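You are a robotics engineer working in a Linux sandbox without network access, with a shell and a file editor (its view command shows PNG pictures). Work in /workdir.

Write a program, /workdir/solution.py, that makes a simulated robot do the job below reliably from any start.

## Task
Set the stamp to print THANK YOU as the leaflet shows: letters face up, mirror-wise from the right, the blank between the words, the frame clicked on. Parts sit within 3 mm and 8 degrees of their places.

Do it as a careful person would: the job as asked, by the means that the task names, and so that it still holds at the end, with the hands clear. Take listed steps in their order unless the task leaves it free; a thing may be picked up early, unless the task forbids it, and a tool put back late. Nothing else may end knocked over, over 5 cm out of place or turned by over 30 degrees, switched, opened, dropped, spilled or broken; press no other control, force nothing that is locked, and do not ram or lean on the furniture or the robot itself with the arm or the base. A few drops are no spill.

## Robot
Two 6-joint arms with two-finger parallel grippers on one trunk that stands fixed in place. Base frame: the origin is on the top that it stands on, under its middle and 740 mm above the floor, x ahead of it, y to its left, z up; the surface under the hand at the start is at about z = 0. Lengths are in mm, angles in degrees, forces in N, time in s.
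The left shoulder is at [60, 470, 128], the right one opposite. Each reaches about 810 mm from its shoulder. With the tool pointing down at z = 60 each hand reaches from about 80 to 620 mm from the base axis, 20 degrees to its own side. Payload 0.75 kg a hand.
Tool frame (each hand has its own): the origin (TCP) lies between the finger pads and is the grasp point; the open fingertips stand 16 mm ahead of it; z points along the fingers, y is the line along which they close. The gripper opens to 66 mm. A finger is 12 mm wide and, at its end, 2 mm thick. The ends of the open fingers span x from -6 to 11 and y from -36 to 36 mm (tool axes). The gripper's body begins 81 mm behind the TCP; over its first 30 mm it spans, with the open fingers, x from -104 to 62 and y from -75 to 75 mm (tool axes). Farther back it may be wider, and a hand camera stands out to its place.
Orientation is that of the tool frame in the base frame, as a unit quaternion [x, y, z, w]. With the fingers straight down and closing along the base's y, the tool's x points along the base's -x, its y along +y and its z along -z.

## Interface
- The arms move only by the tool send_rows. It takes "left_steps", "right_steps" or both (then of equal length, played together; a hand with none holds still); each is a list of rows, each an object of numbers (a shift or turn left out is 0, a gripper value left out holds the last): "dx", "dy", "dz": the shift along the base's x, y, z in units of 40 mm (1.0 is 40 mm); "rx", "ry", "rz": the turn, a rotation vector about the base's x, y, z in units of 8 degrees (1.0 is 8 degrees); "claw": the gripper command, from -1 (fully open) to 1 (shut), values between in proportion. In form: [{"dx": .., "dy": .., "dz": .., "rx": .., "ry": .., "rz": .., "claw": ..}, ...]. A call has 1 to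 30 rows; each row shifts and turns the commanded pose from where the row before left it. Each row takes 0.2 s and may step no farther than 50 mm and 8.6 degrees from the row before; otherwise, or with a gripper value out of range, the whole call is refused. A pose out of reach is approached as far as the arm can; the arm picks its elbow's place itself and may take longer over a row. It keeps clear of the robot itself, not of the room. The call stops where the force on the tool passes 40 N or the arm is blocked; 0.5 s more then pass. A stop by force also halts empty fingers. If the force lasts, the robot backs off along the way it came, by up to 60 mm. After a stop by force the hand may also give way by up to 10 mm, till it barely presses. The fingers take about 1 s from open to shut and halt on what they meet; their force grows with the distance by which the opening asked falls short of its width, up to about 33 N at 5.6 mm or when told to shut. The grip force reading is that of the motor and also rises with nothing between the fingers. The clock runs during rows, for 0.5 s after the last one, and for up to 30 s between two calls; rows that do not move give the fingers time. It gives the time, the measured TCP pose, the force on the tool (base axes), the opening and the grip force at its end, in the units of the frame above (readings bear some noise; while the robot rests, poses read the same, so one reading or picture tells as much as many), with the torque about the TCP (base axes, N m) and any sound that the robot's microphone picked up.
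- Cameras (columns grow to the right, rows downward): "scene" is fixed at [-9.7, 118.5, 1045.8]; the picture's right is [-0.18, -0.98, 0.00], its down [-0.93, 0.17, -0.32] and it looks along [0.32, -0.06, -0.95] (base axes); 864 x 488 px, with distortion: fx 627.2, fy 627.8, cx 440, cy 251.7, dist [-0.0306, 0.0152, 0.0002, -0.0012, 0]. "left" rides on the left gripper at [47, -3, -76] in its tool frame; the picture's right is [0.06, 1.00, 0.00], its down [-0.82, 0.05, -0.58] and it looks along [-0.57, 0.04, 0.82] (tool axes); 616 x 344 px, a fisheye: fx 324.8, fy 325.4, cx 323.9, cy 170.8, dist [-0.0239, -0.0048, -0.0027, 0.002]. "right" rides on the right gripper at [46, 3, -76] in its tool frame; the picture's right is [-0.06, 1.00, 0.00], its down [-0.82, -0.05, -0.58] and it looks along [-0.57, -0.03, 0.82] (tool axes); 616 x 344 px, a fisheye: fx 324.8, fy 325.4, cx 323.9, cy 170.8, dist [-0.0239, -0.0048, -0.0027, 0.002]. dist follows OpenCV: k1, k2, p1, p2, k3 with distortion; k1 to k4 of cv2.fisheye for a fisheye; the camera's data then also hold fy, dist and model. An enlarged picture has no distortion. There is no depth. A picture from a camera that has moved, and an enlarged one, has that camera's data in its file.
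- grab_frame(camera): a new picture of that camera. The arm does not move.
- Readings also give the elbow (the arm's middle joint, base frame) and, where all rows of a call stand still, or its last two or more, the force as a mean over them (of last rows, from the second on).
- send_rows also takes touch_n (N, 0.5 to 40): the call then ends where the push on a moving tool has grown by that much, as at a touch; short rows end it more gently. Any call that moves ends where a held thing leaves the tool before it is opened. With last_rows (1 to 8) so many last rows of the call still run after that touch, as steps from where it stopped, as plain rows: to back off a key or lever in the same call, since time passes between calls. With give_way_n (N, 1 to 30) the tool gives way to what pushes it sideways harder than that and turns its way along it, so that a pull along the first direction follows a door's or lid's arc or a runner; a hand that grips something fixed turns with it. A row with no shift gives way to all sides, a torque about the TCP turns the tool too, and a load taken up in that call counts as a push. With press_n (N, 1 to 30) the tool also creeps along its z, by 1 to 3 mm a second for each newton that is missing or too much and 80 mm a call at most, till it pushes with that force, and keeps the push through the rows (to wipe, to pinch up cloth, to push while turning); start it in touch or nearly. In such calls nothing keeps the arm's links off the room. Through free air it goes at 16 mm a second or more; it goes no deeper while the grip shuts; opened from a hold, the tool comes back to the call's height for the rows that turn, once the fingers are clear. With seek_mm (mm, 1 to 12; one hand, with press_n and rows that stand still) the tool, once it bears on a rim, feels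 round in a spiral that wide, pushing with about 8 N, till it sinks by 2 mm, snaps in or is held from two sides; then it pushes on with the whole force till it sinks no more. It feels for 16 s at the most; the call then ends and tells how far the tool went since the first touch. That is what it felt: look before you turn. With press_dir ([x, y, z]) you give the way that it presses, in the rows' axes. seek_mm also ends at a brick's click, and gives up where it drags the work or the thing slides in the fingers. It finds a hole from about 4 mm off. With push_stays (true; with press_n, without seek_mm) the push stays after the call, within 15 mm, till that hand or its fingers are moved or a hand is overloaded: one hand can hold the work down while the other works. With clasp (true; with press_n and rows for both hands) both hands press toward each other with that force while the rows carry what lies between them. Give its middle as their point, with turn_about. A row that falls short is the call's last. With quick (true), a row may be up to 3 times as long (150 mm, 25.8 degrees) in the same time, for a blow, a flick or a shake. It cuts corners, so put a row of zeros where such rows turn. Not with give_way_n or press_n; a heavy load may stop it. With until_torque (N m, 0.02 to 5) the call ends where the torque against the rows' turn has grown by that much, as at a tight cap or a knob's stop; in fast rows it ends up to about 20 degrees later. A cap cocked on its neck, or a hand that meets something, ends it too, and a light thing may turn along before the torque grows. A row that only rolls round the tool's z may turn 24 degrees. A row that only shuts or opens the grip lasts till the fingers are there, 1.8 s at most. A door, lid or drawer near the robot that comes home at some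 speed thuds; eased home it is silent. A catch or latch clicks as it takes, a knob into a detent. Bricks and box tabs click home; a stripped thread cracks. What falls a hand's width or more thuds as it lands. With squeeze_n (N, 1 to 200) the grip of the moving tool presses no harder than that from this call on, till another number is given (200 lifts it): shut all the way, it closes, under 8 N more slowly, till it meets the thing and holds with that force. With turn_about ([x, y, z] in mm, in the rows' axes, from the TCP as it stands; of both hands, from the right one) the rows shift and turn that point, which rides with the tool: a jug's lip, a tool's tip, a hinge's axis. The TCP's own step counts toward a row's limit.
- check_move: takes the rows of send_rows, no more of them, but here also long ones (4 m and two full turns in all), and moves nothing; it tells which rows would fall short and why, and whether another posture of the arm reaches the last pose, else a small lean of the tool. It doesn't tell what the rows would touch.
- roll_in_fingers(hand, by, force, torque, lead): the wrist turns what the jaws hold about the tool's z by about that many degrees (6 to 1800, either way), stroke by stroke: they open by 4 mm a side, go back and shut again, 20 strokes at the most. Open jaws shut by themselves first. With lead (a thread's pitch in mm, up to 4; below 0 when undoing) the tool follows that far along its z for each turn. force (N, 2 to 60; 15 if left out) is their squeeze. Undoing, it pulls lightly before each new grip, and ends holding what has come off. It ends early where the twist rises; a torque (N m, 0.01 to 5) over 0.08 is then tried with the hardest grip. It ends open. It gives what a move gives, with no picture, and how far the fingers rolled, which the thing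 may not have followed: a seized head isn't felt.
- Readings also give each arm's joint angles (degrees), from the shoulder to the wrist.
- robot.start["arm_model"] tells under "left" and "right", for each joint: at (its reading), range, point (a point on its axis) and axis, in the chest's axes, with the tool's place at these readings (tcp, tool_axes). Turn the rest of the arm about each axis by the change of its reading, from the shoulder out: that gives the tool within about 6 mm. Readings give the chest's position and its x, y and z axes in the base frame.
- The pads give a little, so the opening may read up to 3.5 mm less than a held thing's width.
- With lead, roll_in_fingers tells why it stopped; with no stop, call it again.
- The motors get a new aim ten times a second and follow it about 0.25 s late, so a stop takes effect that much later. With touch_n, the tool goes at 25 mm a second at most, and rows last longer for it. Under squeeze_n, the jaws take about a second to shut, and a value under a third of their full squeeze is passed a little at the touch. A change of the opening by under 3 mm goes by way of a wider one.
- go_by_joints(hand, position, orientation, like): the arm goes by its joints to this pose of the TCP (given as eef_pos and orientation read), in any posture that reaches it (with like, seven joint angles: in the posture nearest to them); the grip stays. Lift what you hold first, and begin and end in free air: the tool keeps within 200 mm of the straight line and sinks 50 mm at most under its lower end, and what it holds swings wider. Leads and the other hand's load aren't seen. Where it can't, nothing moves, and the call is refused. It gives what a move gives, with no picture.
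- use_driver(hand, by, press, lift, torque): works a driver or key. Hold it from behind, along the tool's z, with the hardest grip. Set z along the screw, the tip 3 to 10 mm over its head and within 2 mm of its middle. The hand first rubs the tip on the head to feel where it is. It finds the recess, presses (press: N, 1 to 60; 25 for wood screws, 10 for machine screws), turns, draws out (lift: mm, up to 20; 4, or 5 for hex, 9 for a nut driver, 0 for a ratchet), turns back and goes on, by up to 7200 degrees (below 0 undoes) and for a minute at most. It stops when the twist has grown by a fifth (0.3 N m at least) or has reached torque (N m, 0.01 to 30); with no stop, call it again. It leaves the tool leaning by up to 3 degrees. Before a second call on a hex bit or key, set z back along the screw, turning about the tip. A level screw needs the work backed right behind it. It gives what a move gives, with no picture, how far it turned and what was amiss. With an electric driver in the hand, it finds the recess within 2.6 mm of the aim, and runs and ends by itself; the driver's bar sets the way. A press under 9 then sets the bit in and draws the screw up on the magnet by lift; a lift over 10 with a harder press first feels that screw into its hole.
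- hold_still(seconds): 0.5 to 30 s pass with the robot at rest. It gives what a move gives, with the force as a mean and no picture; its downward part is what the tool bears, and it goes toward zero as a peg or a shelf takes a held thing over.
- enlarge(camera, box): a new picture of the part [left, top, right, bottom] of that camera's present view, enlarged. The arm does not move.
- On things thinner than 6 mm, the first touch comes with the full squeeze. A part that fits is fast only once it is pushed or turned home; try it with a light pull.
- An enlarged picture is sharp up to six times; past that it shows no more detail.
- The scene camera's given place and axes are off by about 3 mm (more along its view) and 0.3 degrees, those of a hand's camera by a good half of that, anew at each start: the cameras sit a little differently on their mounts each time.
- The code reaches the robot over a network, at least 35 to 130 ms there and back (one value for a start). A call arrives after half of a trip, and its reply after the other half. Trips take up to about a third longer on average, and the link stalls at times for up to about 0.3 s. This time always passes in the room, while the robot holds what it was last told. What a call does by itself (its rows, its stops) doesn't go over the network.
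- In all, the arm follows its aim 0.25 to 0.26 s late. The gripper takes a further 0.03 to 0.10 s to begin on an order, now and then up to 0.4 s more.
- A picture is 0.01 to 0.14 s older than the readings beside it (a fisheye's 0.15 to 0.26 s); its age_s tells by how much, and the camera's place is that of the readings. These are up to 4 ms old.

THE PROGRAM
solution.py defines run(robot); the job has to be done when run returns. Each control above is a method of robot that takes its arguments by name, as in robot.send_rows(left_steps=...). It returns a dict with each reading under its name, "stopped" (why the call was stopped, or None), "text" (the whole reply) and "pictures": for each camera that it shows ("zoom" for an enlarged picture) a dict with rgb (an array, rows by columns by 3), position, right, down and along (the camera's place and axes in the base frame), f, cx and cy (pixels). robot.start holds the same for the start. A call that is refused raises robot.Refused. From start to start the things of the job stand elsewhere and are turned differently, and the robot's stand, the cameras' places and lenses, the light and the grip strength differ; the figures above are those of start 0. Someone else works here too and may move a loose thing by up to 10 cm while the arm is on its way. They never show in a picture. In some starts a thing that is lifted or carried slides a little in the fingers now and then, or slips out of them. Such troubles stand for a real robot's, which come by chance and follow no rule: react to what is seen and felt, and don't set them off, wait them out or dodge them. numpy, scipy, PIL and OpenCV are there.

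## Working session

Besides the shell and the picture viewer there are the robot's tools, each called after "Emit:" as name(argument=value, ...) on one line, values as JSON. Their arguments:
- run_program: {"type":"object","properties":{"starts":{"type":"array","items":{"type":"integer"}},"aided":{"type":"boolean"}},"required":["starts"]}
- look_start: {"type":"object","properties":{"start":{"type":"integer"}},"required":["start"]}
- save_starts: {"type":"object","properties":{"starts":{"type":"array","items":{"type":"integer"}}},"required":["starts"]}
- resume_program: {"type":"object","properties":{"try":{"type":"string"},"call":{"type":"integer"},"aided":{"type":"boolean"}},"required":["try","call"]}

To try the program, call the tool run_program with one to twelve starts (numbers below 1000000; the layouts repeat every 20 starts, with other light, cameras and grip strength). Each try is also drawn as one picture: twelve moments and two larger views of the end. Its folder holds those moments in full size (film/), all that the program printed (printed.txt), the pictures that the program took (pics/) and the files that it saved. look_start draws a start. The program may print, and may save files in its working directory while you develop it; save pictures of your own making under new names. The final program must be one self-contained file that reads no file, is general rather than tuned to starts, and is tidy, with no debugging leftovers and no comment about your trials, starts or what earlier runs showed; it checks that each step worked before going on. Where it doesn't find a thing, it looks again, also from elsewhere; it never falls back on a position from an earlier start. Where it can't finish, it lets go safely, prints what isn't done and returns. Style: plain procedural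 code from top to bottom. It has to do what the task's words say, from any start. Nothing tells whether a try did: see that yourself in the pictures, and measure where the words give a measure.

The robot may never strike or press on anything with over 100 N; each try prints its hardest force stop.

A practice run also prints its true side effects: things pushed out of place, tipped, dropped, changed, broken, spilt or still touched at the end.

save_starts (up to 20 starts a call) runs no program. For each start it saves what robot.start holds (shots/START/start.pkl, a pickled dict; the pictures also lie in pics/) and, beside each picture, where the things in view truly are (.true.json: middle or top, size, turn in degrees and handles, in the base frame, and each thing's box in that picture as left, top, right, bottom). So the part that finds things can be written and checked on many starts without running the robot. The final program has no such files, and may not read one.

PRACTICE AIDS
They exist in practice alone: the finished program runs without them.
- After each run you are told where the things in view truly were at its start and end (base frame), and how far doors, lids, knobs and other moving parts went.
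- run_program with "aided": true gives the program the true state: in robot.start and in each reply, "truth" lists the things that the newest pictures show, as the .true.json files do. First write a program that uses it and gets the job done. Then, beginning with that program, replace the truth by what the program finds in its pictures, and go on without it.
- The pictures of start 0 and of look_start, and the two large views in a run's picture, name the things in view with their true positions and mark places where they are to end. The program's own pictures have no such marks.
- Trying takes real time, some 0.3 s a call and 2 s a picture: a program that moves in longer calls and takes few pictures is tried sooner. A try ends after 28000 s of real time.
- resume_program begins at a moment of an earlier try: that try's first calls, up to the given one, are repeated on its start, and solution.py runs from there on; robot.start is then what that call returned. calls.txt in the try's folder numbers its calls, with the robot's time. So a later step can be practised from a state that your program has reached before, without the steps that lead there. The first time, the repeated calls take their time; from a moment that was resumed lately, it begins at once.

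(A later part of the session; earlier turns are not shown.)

```bash
cd /workdir; wc -l dev/src/*.py dev/*.py; cat dev/src/10_base.py dev/src/20_models.py
```

```text
    63 dev/src/10_base.py
   133 dev/src/20_models.py
   169 dev/src/30_vision.py
   213 dev/src/40_motion.py
    15 dev/a1.py
    24 dev/a2.py
    33 dev/a3.py
    17 dev/a4.py
    38 dev/a5.py
    26 dev/a6.py
     8 dev/a7.py
    20 dev/a8.py
    17 dev/b1.py
     4 dev/b2.py
    17 dev/b3.py
    13 dev/b4.py
     6 dev/build.py
   578 dev/core.py
    26 dev/devlib.py
    41 dev/dimfit.py
    82 dev/exp_base.py
    17 dev/glyph.py
    21 dev/kin.py
     9 dev/sheet.py
    16 dev/util.py
   133 dev/vis0.py
    78 dev/x1.py
    36 dev/x2.py
    31 dev/x3.py
   118 dev/x4.py
  2002 total
"""Set the stamp to THANK YOU and click the frame on.

Lengths are in mm and angles in degrees. A pose is a 4 x 4 matrix in the base frame.
"""
from functools import cache
from itertools import product
from types import SimpleNamespace as Record

import cv2
import numpy as np
from scipy.spatial.transform import Rotation

EX, EY, EZ = np.eye(3)
inv = np.linalg.inv
norm = np.linalg.norm


# ---------------------------------------------------------------- poses

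def pose(place=(0, 0, 0), axes=np.eye(3)):
    T = np.eye(4)
    T[:3, :3], T[:3, 3] = axes, place
    return T


def turn(vector):
    return cv2.Rodrigues(np.radians(np.array(vector, float)))[0]


def spin(vector):
    return pose(axes=turn(vector))


def apply(T, points):
    return np.asarray(points) @ T[:3, :3].T + T[:3, 3]


def difference(A, B):
    """The shift and the rotation vector that take pose B to pose A."""
    rotation = Rotation.from_matrix(A[:3, :3] @ B[:3, :3].T)
    return np.r_[A[:3, 3] - B[:3, 3], rotation.as_rotvec(degrees=True)]


def moved(T, step):
    return pose(T[:3, 3] + step[:3], turn(step[3:]) @ T[:3, :3])


def raised(T, height):
    return pose(height * EZ) @ T


def angle(a, b):
    return np.degrees(np.arctan2(norm(np.cross(a, b)), np.dot(a, b)))


def heading(T):
    return np.degrees(np.arctan2(T[1, 0], T[0, 0]))


def corners(low, high):
    return np.array(list(product(*zip(low, high))), float)


# ---------------------------------------------------------------- shapes of the parts
# A block's origin is the middle of its foot's underside; its y is the letter's "up".
# The holder's origin is the middle of the pocket row on its top; the label lies toward -y.
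# The frame's origin is the middle of its top.

WORD = ["T", "H", "A", "N", "K", "blank", "Y", "O", "U"]
PITCH = 18.8
POCKET_DEPTH = 10.1
HOLDER_HEIGHT = 25.5
BOARD_HEIGHT = 9.0
LETTER_HEIGHT = 29.0
FRAME_THICKNESS = 6.0
PIN_X = 95.2
BLOCK_MIDDLE = np.array([0, 0, 14.0])


def mirrored(half):
    return half + [(-x, y) for x, y in half[::-1] if x]


def oval(a, b, y=0, start=0, stop=360, count=16):
    t = np.radians(np.linspace(start, stop, count, endpoint=stop - start != 360))
    c, s = np.cos(t), np.sin(t)
    return list(zip(a * np.sign(c) * abs(c) ** .9, y + b * np.sign(s) * abs(s) ** .9))


# Outlines of the mirrored type, as seen from above. S, L and E are spares.
GLYPHS = {
    "T": [mirrored([(4.05, 5.47), (4.05, 3.72), (.98, 3.72), (.98, -5.47)])],
    "H": [mirrored([(2.1, 1.18), (2.1, 5.47), (4.08, 5.47), (4.08, -5.47), (2.1, -5.47), (2.1, -.75)])],
    "A": [mirrored([(1.2, 5.47), (4.66, -5.47), (2.7, -5.47), (1.85, -2.68)]),
          [(0, 3.85), (1.35, -.93), (-1.35, -.93)]],
    "N": [[(4.07, 5.47), (1.75, 5.47), (-2.35, -2.9), (-2.35, 5.47), (-4.07, 5.47), (-4.07, -5.47),
           (-1.75, -5.47), (2.35, 2.9), (2.35, -5.47), (4.07, -5.47)]],
    "K": [[(4.45, 5.47), (2.45, 5.47), (2.45, .55), (-1.85, 5.47), (-4.15, 5.47), (-.05, .85),
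           (-4.45, -5.47), (-2.15, -5.47), (1.3, -.42), (2.45, -1.45), (2.45, -5.47), (4.45, -5.47)]],
    "Y": [mirrored([(0, .85), (2.28, 5.47), (4.38, 5.47), (1, -1), (1, -5.47)])],
    "O": [oval(4.82, 5.5, count=20), oval(2.77, 3.72)],
    "U": [[(-4.15, 5.47)] + oval(4.17, 4.3, -1.2, 180, 360, 9) + [(4.15, 5.47), (2.17, 5.47)]
          + oval(2.17, 2.5, -1.15, 360, 180, 7) + [(-2.17, 5.47)]],
    "S": [[(-3.9, 2.9), (-2.9, 4.7), (-1.5, 5.35), (0, 5.5), (1.7, 5.25), (3.1, 4.3), (3.75, 2.6), (3.2, .9),
           (1.8, -.2), (-1.3, -1.15), (-2.2, -2.1), (-1.8, -3.3), (0, -3.75), (1.6, -3.35), (2.3, -2.2),
           (4.15, -2.5), (3.2, -4.4), (1.8, -5.25), (0, -5.5), (-2, -5.2), (-3.5, -4.1), (-4.17, -2.3),
           (-3.6, -.5), (-2, .6), (1, 1.45), (1.8, 2.5), (1.4, 3.5), (0, 3.9), (-1.4, 3.55), (-2.05, 2.6)]],
    "L": [[(3.52, 5.47), (1.5, 5.47), (1.5, -3.68), (-3.52, -3.68), (-3.52, -5.47), (3.52, -5.47)]],
    "E": [[(3.95, 5.47), (-3.6, 5.47), (-3.6, 3.7), (1.9, 3.7), (1.9, .95), (-3.2, .95), (-3.2, -.82),
           (1.9, -.82), (1.9, -3.68), (-3.95, -3.68), (-3.95, -5.47), (3.95, -5.47)]],
}


def edge(a, b, face1=EZ, face2=EZ, radius=0, spacing=1.5, weight=1):
    """Points along an edge. Columns: place, direction, the two face normals, radius, weight."""
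    a, b = np.array(a, float), np.array(b, float)
    length = norm(b - a)
    along = (b - a) / length
    trim = min(radius + .4, length / 4)
    count = max(1, round((length - 2 * trim) / spacing))
    steps = trim + (length - 2 * trim) * (np.arange(count) + .5) / count
    points = a + steps[:, None] * along - radius * (face1 + face2)
    rest = np.r_[along, face1, face2, radius, weight * min(1, length / spacing)]
    return np.hstack([points, np.tile(rest, (count, 1))])


def polygon_edges(points, z, **style):
    return [edge((*a, z), (*b, z), **style) for a, b in zip(points, points[1:] + points[:1])]


def rectangle_edges(x0, x1, y0, y1, z, **style):
    return polygon_edges([(x0, y0), (x1, y0), (x1, y1), (x0, y1)], z, **style)


def box_edges(low, high, top=True, bottom=True, **style):
    ends, edges = np.array([low, high], float), []
    for k, si, sj in product(range(3), (0, 1), (0, 1)):
        i, j = (k + 1) % 3, (k + 2) % 3
        a, b = ends.copy()
        a[[i, j]] = b[[i, j]] = ends[si, i], ends[sj, j]
        if k == 2 or (top if a[2] == high[2] else bottom):
            edges.append(edge(a, b, np.eye(3)[i] * (2 * si - 1), np.eye(3)[j] * (2 * sj - 1), **style))
    return edges


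def shape(edges, boxes):
    """A part: its edges, and the boxes that hide what lies behind it."""
    return Record(edges=np.vstack(edges), boxes=[(np.array(a) + s, np.array(b) - s) for a, b, s in boxes])


@cache
def block_shape(letter):
    """A block; with the letter None, one whose letter is not known."""
    foot, head = ((-7, -10.4, 0), (7, 10.4, 11.75)), ((-7, -7.4, 11.75), (7, 7.4, 26))
    pad = (-6.7, -7.22, 26), (6.7, 7.22, 27.88)
    edges = box_edges(*foot, radius=1.1) + box_edges(*head, top=letter == "blank", bottom=False, radius=.8)
    boxes = [(*foot, .45), ((-7, -7.4, 0), head[1], .35)]
    if letter != "blank":
        edges += box_edges(*pad, bottom=False)
        for out, across in ((EX, EY), (-EX, EY), (EY, EX), (-EY, EX)):
            middle, half = out * pad[1] + 26 * EZ, across * pad[1]
            edges.append(edge(middle - half, middle + half, out, out))
        boxes.append(((-6.7, -7.22, 25), pad[1], .05))
    for outline in GLYPHS.get(letter, []):
        edges += polygon_edges(outline, LETTER_HEIGHT)
    return shape(edges, boxes)


@cache
def holder_shape():
    body, plate = ((-104, -20, -17.6), (104, 20, 0)), ((-108.4, -42.1, -HOLDER_HEIGHT), (108.4, 26, -19))
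    edges = box_edges(*body, bottom=False, spacing=4) + box_edges(*plate, radius=2, spacing=6, weight=.4)
    edges += rectangle_edges(-60.1, 60.1, -39.5, -22.4, -17.6, spacing=3)
    for x in PITCH * np.arange(-4, 5):
        edges += rectangle_edges(x - 7.92, x + 7.92, -11.49, 11.49, 0, spacing=3)
    return shape(edges, [(*body, .1), (*plate, .7)])


@cache
def frame_shape():
    edges = box_edges((-104, -20, -FRAME_THICKNESS), (104, 20, 0), spacing=4)
    edges += rectangle_edges(-83.5, 83.5, -8.5, 8.5, 0, spacing=4)
    boxes = []
    for s in (1, -1):
        edges += rectangle_edges(-82.2, 82.2, 14.5 * s - 1, 14.5 * s + 1, 0, spacing=6)
        edges += polygon_edges([(PIN_X * s + x, y) for x, y in oval(3.55, 3.55, count=12)], 0)
        boxes.append(((-104, 14.25 * s - 5.75, -FRAME_THICKNESS), (104, 14.25 * s + 5.75, 0), .1))
        boxes.append(((93.75 * s - 10.25, -20, -FRAME_THICKNESS), (93.75 * s + 10.25, 20, 0), .1))
    return shape(edges, boxes)


def seat(index):
    """The pose, in the holder, of the word's letter with this index: the first is on the right."""
    return pose(((4 - index) * PITCH, 0, -POCKET_DEPTH))
```

```bash
cd /workdir; cat dev/src/30_vision.py dev/src/40_motion.py
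```

```text
# ---------------------------------------------------------------- fitting shapes to pictures

def make_view(picture):
    axes = np.array([picture["right"], picture["down"], picture["along"]]).T
    return Record(camera=pose(picture["position"], Rotation.from_matrix(axes).as_matrix()),
                  image=picture["rgb"].astype(np.float32), blurred={},
                  focal=picture["f"], centre=np.array([picture["cx"], picture["cy"]]),
                  masked=np.zeros(picture["rgb"].shape[:2], np.uint8), covers=[])


def project(view, points):
    local = (np.asarray(points) - view.camera[:3, 3]) @ view.camera[:3, :3]
    return view.focal * local[..., :2] / np.maximum(local[..., 2:], 1) + view.centre


def back_project(view, pixel, z):
    ray = view.camera[:3, :3] @ np.r_[(pixel - view.centre) / view.focal, 1]
    return view.camera[:3, 3] + ray * (z - view.camera[2, 3]) / ray[2]


def pixels_per_mm(view, point):
    return view.focal / max(1, (point - view.camera[:3, 3]) @ view.camera[:3, 2])


def in_sight(view, points):
    """Which points lie in the picture, clear of the fingers and of the parts that cover them."""
    pixels = project(view, points)
    seen = ((pixels > 3) & (pixels < np.array(view.masked.shape[::-1]) - 4)).all(1)
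    seen[seen] = view.masked[tuple(pixels[seen].astype(int).T[::-1])] == 0
    for part, T in view.covers:
        seen &= ~hidden(part, apply(inv(T), points), apply(inv(T), view.camera[:3, 3]))
    return seen


def hidden(part, points, eye):
    rays = eye - points + 1e-9
    behind = np.zeros(len(points), bool)
    for low, high in part.boxes:
        a, b = (low - points) / rays, (high - points) / rays
        behind |= np.maximum(np.minimum(a, b).max(1), 0) < np.minimum(np.maximum(a, b).min(1), 1)
    return behind


def visible_edges(view, part, T):
    """Where the part's edges should show: points, pixels, normals in the picture and weights."""
    eye = apply(inv(T), view.camera[:3, 3])
    place, along, face1, face2, radius, weight = np.split(part.edges, [3, 6, 9, 12, 13], axis=1)
    sight = (eye - place) / norm(eye - place, axis=1, keepdims=True)
    facing = np.sort([(face1 * sight).sum(1), (face2 * sight).sum(1)], axis=0)
    side = np.cross(along, sight)
    side *= np.sign((side * (face1 + face2)).sum(1, keepdims=True)) / (norm(side, axis=1, keepdims=True) + 1e-9)
    crease = facing[0] > 0
    local = place + radius * np.where(crease[:, None], (face1 + face2) * .707, side)
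    keep = (facing[1] > .03) & ~(crease & (facing[0] < .12)) & ~hidden(part, local, eye)
    points = apply(T, local[keep])
    pixels = project(view, points)
    tangent = project(view, points + .1 * along[keep] @ T[:3, :3].T) - pixels
    normals = tangent[:, ::-1] * [1, -1] / (norm(tangent, axis=1, keepdims=True) + 1e-9)
    return points, pixels, normals, weight[keep, 0]


def sample(image, pixels):
    pixels = pixels.astype(np.float32)
    return cv2.remap(image, pixels[..., 0], pixels[..., 1], cv2.INTER_LINEAR, borderMode=cv2.BORDER_REPLICATE)


def stress_colour(change):
    grey = change.mean(-1, keepdims=True)
    return (grey + 2 * (change - grey)) / np.sqrt(3)


def nearest_edges(view, pixels, normals, spread, scale):
    """For each pixel, how far along its normal the likeliest edge lies, and how distinct that is."""
    step = max(.7, spread / 4)
    reach = int(np.ceil(2.5 * spread / step))
    level = round(2 * np.log2(step)) if step > 1.2 else 0
    if level not in view.blurred:
        view.blurred[level] = cv2.GaussianBlur(view.image, (0, 0), .55 * 2 ** (level / 2)) if level else view.image
    offsets = np.arange(-reach - 1, reach + 2) * step
    line = pixels[:, None] + normals[:, None] * offsets[:, None]
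    aside = normals[:, None, ::-1] * [1, -1] * scale
    colours = np.mean([sample(view.blurred[level], line + k * aside) for k in (-.5, -.25, 0, .25, .5)], axis=0)
    slope = norm(stress_colour(colours[:, 2:] - colours[:, :-2]), axis=2) / (colours.mean((1, 2))[:, None] + 25)
    clarity = slope ** 2 / (slope ** 2 + .05 ** 2)
    before, middle, after = slope[:, :-2], slope[:, 1:-1], slope[:, 2:]
    offsets = offsets[2:-2]
    merit = clarity[:, 1:-1] * middle ** .25 * (middle >= before) * (middle > after)
    merit *= np.exp(-.5 * (offsets / spread) ** 2)
    best = np.arange(len(pixels)), merit.argmax(1)
    bend = np.minimum(before[best] - 2 * middle[best] + after[best], -1e-6)
    fraction = np.clip(.5 * (before[best] - after[best]) / bend, -.5, .5)
    return offsets[best[1]] + step * fraction, clarity[:, 1:-1][best] * (merit[best] > 0)


def fit(view, part, start, spreads=(1.5, 1, .7, .4, .3, .2, .15), slack=(10, 10, 10, 5, 5, 10)):
    """Move a pose till the part's edges lie on the picture's. The score is the share of edges found."""
    T, prior = start, np.diag(1 / np.square(slack, dtype=float))
    eye, axes = view.camera[:3, 3], view.camera[:3, :3]
    for spread in spreads:
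        points, pixels, normals, weights = visible_edges(view, part, T)
        seen = in_sight(view, points)
        if seen.sum() < 15:
            return Record(pose=start, score=0, share=0, errors=np.zeros(0))
        points, pixels, normals, weights = points[seen], pixels[seen], normals[seen], weights[seen]
        scale = pixels_per_mm(view, points.mean(0))
        spread = max(1, spread * scale)
        offsets, clarity = nearest_edges(view, pixels, normals, spread, scale)
        local = (points - eye) @ axes
        pull = np.c_[normals, -(normals * local[:, :2]).sum(1) / local[:, 2]] * view.focal / local[:, 2:] @ axes.T
        slopes = np.c_[pull, np.radians(np.cross(points - T[:3, 3], pull))]
        back, errors = difference(start, T), offsets
        for width in spread * np.array([1, 1, .5, .5, .5]):
            trust = weights * clarity / (1 + (errors / width) ** 2) ** 2 / (2 * spread ** 2)
            step = np.linalg.solve(slopes.T * trust @ slopes + prior, slopes.T @ (trust * offsets) + prior @ back)
            errors = offsets - slopes @ step
        T = moved(T, step)
    found = clarity * np.exp(-.5 * (errors / max(1, .15 * scale)) ** 2)
    return Record(pose=T, score=found @ weights / weights.sum(), share=seen.mean(), errors=errors / scale)


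def harmonics(direction, strength):
    return np.stack([strength * wave(k * direction) for k in (2, 4) for wave in (np.cos, np.sin)], -1)


def slide_search(view, part, guesses, reach, detail=1.6, peaks=1):
    """Slide each guess up to reach mm over the picture; gives (score, pose), the best first."""
    middle = np.mean([apply(T, part.edges[:, :3].mean(0)) for T in guesses], axis=0)
    zoom = min(1, detail / pixels_per_mm(view, middle))
    margin = int(np.ceil(reach * zoom * pixels_per_mm(view, middle))) + 1
    if zoom not in view.blurred:
        small = cv2.resize(view.image, None, fx=zoom, fy=zoom, interpolation=cv2.INTER_AREA)
        small = cv2.GaussianBlur(small, (0, 0), .6)
        light = cv2.blur(small.mean(2), (7, 7))[..., None] + 25
        dx, dy = (stress_colour(cv2.Sobel(small, -1, *order) / 4 / light) for order in ((1, 0), (0, 1)))
        power = (dx * dx + dy * dy).sum(2)
        direction = np.arctan2(2 * (dx * dy).sum(2), (dx * dx - dy * dy).sum(2)) / 2
        masked = cv2.dilate(cv2.resize(view.masked, small.shape[1::-1]), None)
        field = harmonics(direction, power / (power + .08 ** 2) * (masked == 0)).astype(np.float32)
        view.blurred[zoom] = cv2.GaussianBlur(field, (0, 0), .7)
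    field, found = view.blurred[zoom], []
    for T in guesses:
        _, pixels, normals, weights = visible_edges(view, part, T)
        cells = np.round((pixels + .5) * zoom - .5).astype(int)
        near = ((cells > -margin) & (cells < np.array(field.shape[1::-1]) + margin)).all(1)
        if near.sum() < 15:
            continue
        cells, low = cells[near], cells[near].min(0)
        size = cells.max(0) - low + 1
        stencil = np.zeros((size[1], size[0], 4), np.float32)
        marks = harmonics(np.arctan2(normals[near, 1], normals[near, 0]), weights[near] / weights[near].sum() / 2)
        np.add.at(stencil, tuple((cells - low).T[::-1]), marks)
        shift = np.float32(np.c_[np.eye(2), margin - low])
        area = cv2.warpAffine(field, shift, tuple(size + 2 * margin), flags=cv2.INTER_NEAREST)
        scores = cv2.matchTemplate(area, stencil, cv2.TM_CCORR)
        for _ in range(peaks):
            _, score, _, cell = cv2.minMaxLoc(scores)
            place = back_project(view, project(view, middle) + (np.array(cell) - margin) / zoom, middle[2])
            found.append((score, pose(place - middle) @ T))
            cv2.circle(scores, cell, 4, -1, -1)
    return sorted(found, key=lambda item: -item[0])


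def locate(view, part, guesses, reach, tries=4, peaks=1, detail=1.6, **manner):
    """The best fit of the part near any of the guesses, or None."""
    starts = slide_search(view, part, guesses, reach, detail, peaks)[:tries]
    fits = [fit(view, part, T, **manner) for _, T in starts]
    return max(fits, key=lambda found: found.score * min(1, .5 + found.share), default=None)


# ---------------------------------------------------------------- moving the arms
# The joints trail their command by a sag plus or minus a slack, and their readings are off by
# a bias. Sag and slack are learnt from the readings, the bias from the hand camera.

JOINTS = [0, 1, 3, 4, 5, 6]
DOWN = np.diag([-1., 1, -1])
FULL_OPENING = 66.0
WRIST_TO_TOOL = 199.7
LONGEST_STRETCH = 597.0


def make_arm(start, hand):
    model = start["arm_model"][hand]
    at, limits, points, axes = (np.array(model[key], float)[JOINTS] for key in ("at", "range", "point", "axis"))
    chest = pose(start["chest position"], Rotation.from_matrix(np.transpose(start["chest axes"])).as_matrix())
    tool = pose(model["tcp"], Rotation.from_matrix(np.transpose(model["tool_axes"])).as_matrix())
    arm = Record(hand=hand, side=1 if hand == "left" else -1, at=at, limits=limits,
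                 points=apply(chest, points), axes=axes / norm(axes, axis=1, keepdims=True) @ chest[:3, :3].T,
                 tool=chest @ tool, bias=np.zeros(6), doubt=np.diag(np.square([1.2, 1.2, 1.2, 4, 4, 4])),
                 sag=np.array([0, -1, -.5, 0, -.15, 0]), slack=np.array([.33, .65, .5, .1, .15, .25]), held=None)
    take_reading(arm, start)
    arm.mount = inv(forward(arm, arm.joints)[0]) @ make_view(start["pictures"][hand]).camera
    return arm


def forward(arm, joints):
    """The tool's pose at these joint angles, and its change per degree of each joint."""
    T, points, axes = np.eye(4), [], []
    for point, axis, change in zip(arm.points, arm.axes, joints - arm.at):
        points.append(apply(T, point))
        axes.append(T[:3, :3] @ axis)
        rotation = turn(axis * change)
        T = T @ pose(point - rotation @ point, rotation)
    T = T @ arm.tool
    return T, np.c_[np.radians(np.cross(axes, T[:3, 3] - np.array(points))), axes].T


def inverse(arm, T, joints):
    for _ in range(25):
        now, slopes = forward(arm, joints)
        step = np.linalg.solve(slopes, difference(T, now))
        joints = joints + step * min(1, 25 / (abs(step).max() + 1e-9))
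        if abs(step).max() < .01:
            break
    return joints


def wrist(T):
    return T[:3, 3] - WRIST_TO_TOOL * T[:3, 2]


def stretch(arm, T):
    return norm(wrist(T) - arm.points[1])


def posture(arm, T, margin=0):
    """The true joint angles that hold the tool at T with the elbow up, or None."""
    if stretch(arm, T) > LONGEST_STRETCH:
        return None
    out = wrist(T) - arm.points[1]
    joints = np.array([-np.degrees(np.arctan2(out[1], out[0])), 30, 60, 0, 90, 0])
    joints[5] = -heading(inv(forward(arm, joints)[0]) @ T)
    joints = (inverse(arm, T, joints) + 180) % 360 - 180
    inside = (abs(joints - arm.bias - arm.limits.mean(1)) < np.ptp(arm.limits, axis=1) / 2 - margin).all()
    return joints if inside and norm(difference(T, forward(arm, joints)[0])) < .1 else None


def take_reading(arm, reply):
    """The joint angles are rounded more coarsely than the tool's place, which refines them."""
    joints = np.array(reply[arm.hand + "_joint angles"])[JOINTS]
    T, slopes = forward(arm, joints)
    arm.joints = joints + np.linalg.pinv(slopes[:3]) @ (reply[arm.hand + "_eef_pos"] - T[:3, 3])
    arm.opening = reply[arm.hand + "_gripper_width"]
    arm.force = np.array(reply[arm.hand + "_wrist_force"])


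def tool_pose(arm):
    return forward(arm, arm.joints + arm.bias)[0]


def go_home(job, arm):
    """Go out of the scene camera's view by an absolute order, which makes the commanded pose known."""
    arm.command = home(arm)
    quaternion = Rotation.from_matrix(arm.command[:3, :3]).as_quat()
    take_reading(arm, job.robot.go_by_joints(hand=arm.hand, position=arm.command[:3, 3].tolist(),
                                             orientation=quaternion.tolist()))


def home(arm):
    return pose(arm.points[1] + [220, 20 * arm.side, 130], DOWN)


def send(job, arm, aims, opening=None, rest=0, **options):
    """Command these poses one after the other, then rest for some rows."""
    rows = []
    for aim in aims:
        step = difference(aim, arm.command)
        count = int(max(norm(step[:3]) / 49, norm(step[3:]) / 8.4)) + 1
        rows += [step / count / [40, 40, 40, 8, 8, 8]] * count
        arm.command = aim
    rows = [dict(zip(("dx", "dy", "dz", "rx", "ry", "rz"), map(float, row))) for row in rows + [np.zeros(6)] * rest]
    if opening is not None:
        rows[0]["claw"] = float(1 - 2 * opening / FULL_OPENING)
    for first in range(0, len(rows), 30):
        reply = job.robot.send_rows(**{arm.hand + "_steps": rows[first:first + 30]}, **options)
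        take_reading(arm, reply)
        if reply["stopped"]:
            arm.command = forward(arm, arm.joints)[0]
            break
    return reply


def follow(job, arm, path, free=True, **options):
    """Lead the joints through these true angles; in free air, learn how they trail."""
    joints, way, aims = arm.joints, np.zeros(6), []
    before, lead = joints, inverse(arm, arm.command, joints) - joints
    for target in path:
        target = target - arm.bias
        moving = abs(target - joints) > .02
        way = np.where(moving, np.sign(target - joints), way)
        lead = np.where(moving, arm.sag + way * arm.slack, lead)
        joints = np.where(moving, target, joints)
        aims.append(forward(arm, joints + lead)[0])
    reply = send(job, arm, aims, **options)
    if free and not reply["stopped"]:
        short = np.clip(joints - arm.joints, -.5, .5) * abs(way)
        arm.sag = arm.sag + .4 * short
        arm.slack = np.clip(arm.slack + .2 * way * short, .05, 1.2)
    job.trace.append((arm.hand, before, joints, lead, way, arm.joints, reply["time_s"], free))
    return reply


def line(arm, goal, stride):
    """Joint angles along the straight way to a pose nearby."""
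    start, joints, path = tool_pose(arm), arm.joints + arm.bias, []
    step = difference(goal, start)
    count = int(max(norm(step[:3]) / stride, norm(step[3:]) / 6)) + 1
    for share in np.arange(1, count + 1) / count:
        joints = inverse(arm, moved(start, step * share), joints)
        path.append(joints)
    return path


def glide(job, arm, goal, stride=20, **options):
    return follow(job, arm, line(arm, goal, stride), **options)


def steer(job, arm, goals, **options):
    """Bring the held part to these poses by turning the wrist, which has little slack, and sinking."""
    tool, joints, path = tool_pose(arm), arm.joints + arm.bias, []
    for goal in goals:
        pivot = pose(wrist(tool))
        twist = difference(goal, tool @ arm.held)[5]
        tool = pivot @ spin(twist * EZ) @ inv(pivot) @ tool
        place = (tool @ arm.held)[:3, 3]
        tilt = np.degrees(np.cross(EZ, goal[:3, 3] - place) / (place[2] - pivot[2, 3]))
        tool = pivot @ spin(tilt) @ inv(pivot) @ tool
        tool = raised(tool, goal[2, 3] - (tool @ arm.held)[2, 3])
        joints = inverse(arm, tool, joints)
        path.append(joints)
    return follow(job, arm, path, **options)


def sweep(arm, start, goal):
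    """Joint angles between two postures: the tool goes straight and turns as the joints do."""
    a, b = forward(arm, start)[0], forward(arm, goal)[0]
    turns = [forward(arm, start + (goal - start) * share)[0] for share in np.linspace(0, 1, 5)]
    turning = sum(norm(difference(x, y)[3:]) for x, y in zip(turns, turns[1:]))
    count = int(max(norm(b[:3, 3] - a[:3, 3]) / 38, turning / 7.5)) + 1
    path = []
    for share in np.arange(1, count + 1) / count:
        joints = start + (goal - start) * share
        T = pose(a[:3, 3] + (b[:3, 3] - a[:3, 3]) * share, forward(arm, joints)[0][:3, :3])
        path.append(inverse(arm, T, joints))
    return path


def hand_view(job, arm, points, margin=15):
    """An enlarged picture of the hand camera around these points, with the fingers masked."""
    lens = job.robot.start["pictures"][arm.hand]
    local = apply(inv(tool_pose(arm) @ arm.mount), points)
    aside = norm(local[:, :2], axis=1, keepdims=True) + 1e-9
    pixels = lens["f"] * np.arctan2(aside, local[:, 2:]) * local[:, :2] / aside + [lens["cx"], lens["cy"]]
    size = np.array(lens["rgb"].shape[1::-1])
    side = np.clip(np.ptp(pixels, axis=0).max() + 2 * margin * lens["f"] / np.median(local[:, 2]), 110, size[1])
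    low = np.clip((pixels.min(0) + pixels.max(0) - side) / 2, 0, size - side)
    box = [int(value) for value in (*low, *(low + side))]
    view = make_view(job.robot.enlarge(camera=arm.hand, box=box)["pictures"]["zoom"])
    arm.joints = inverse(arm, view.camera @ inv(arm.mount), arm.joints)
    view.camera = tool_pose(arm) @ arm.mount
    for side in (1, -1):
        inner = arm.opening / 2 + 1
        finger = np.vstack([corners((-2.5, inner, 16), (9.5, inner + 3, 16)),
                            corners((-19, inner + 2, -60), (28, inner + 30, -60))]) * [1, side, 1]
        outline = cv2.convexHull(project(view, apply(tool_pose(arm), finger)).astype(np.int32))
        cv2.fillConvexPoly(view.masked, outline, 1)
    return view


def learn_bias(arm, seen, known, spread):
    """Update the joints' bias from a part seen at one pose and known to be at another.

    Gives the part's pose as seen with the new bias.
    """
    tool, slopes = forward(arm, arm.joints + arm.bias)
    slopes[:3] += np.radians(np.cross(slopes[3:].T, seen[:3, 3] - tool[:3, 3])).T
    arm.doubt = arm.doubt + np.diag(np.square([.1, .15, .15, .3, .3, .3]))
    gain = arm.doubt @ slopes.T @ inv(slopes @ arm.doubt @ slopes.T + np.diag(np.square(spread)))
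    arm.bias = arm.bias + gain @ difference(known, seen)
    arm.doubt = arm.doubt - gain @ slopes @ arm.doubt
    return tool_pose(arm) @ inv(tool) @ seen
```

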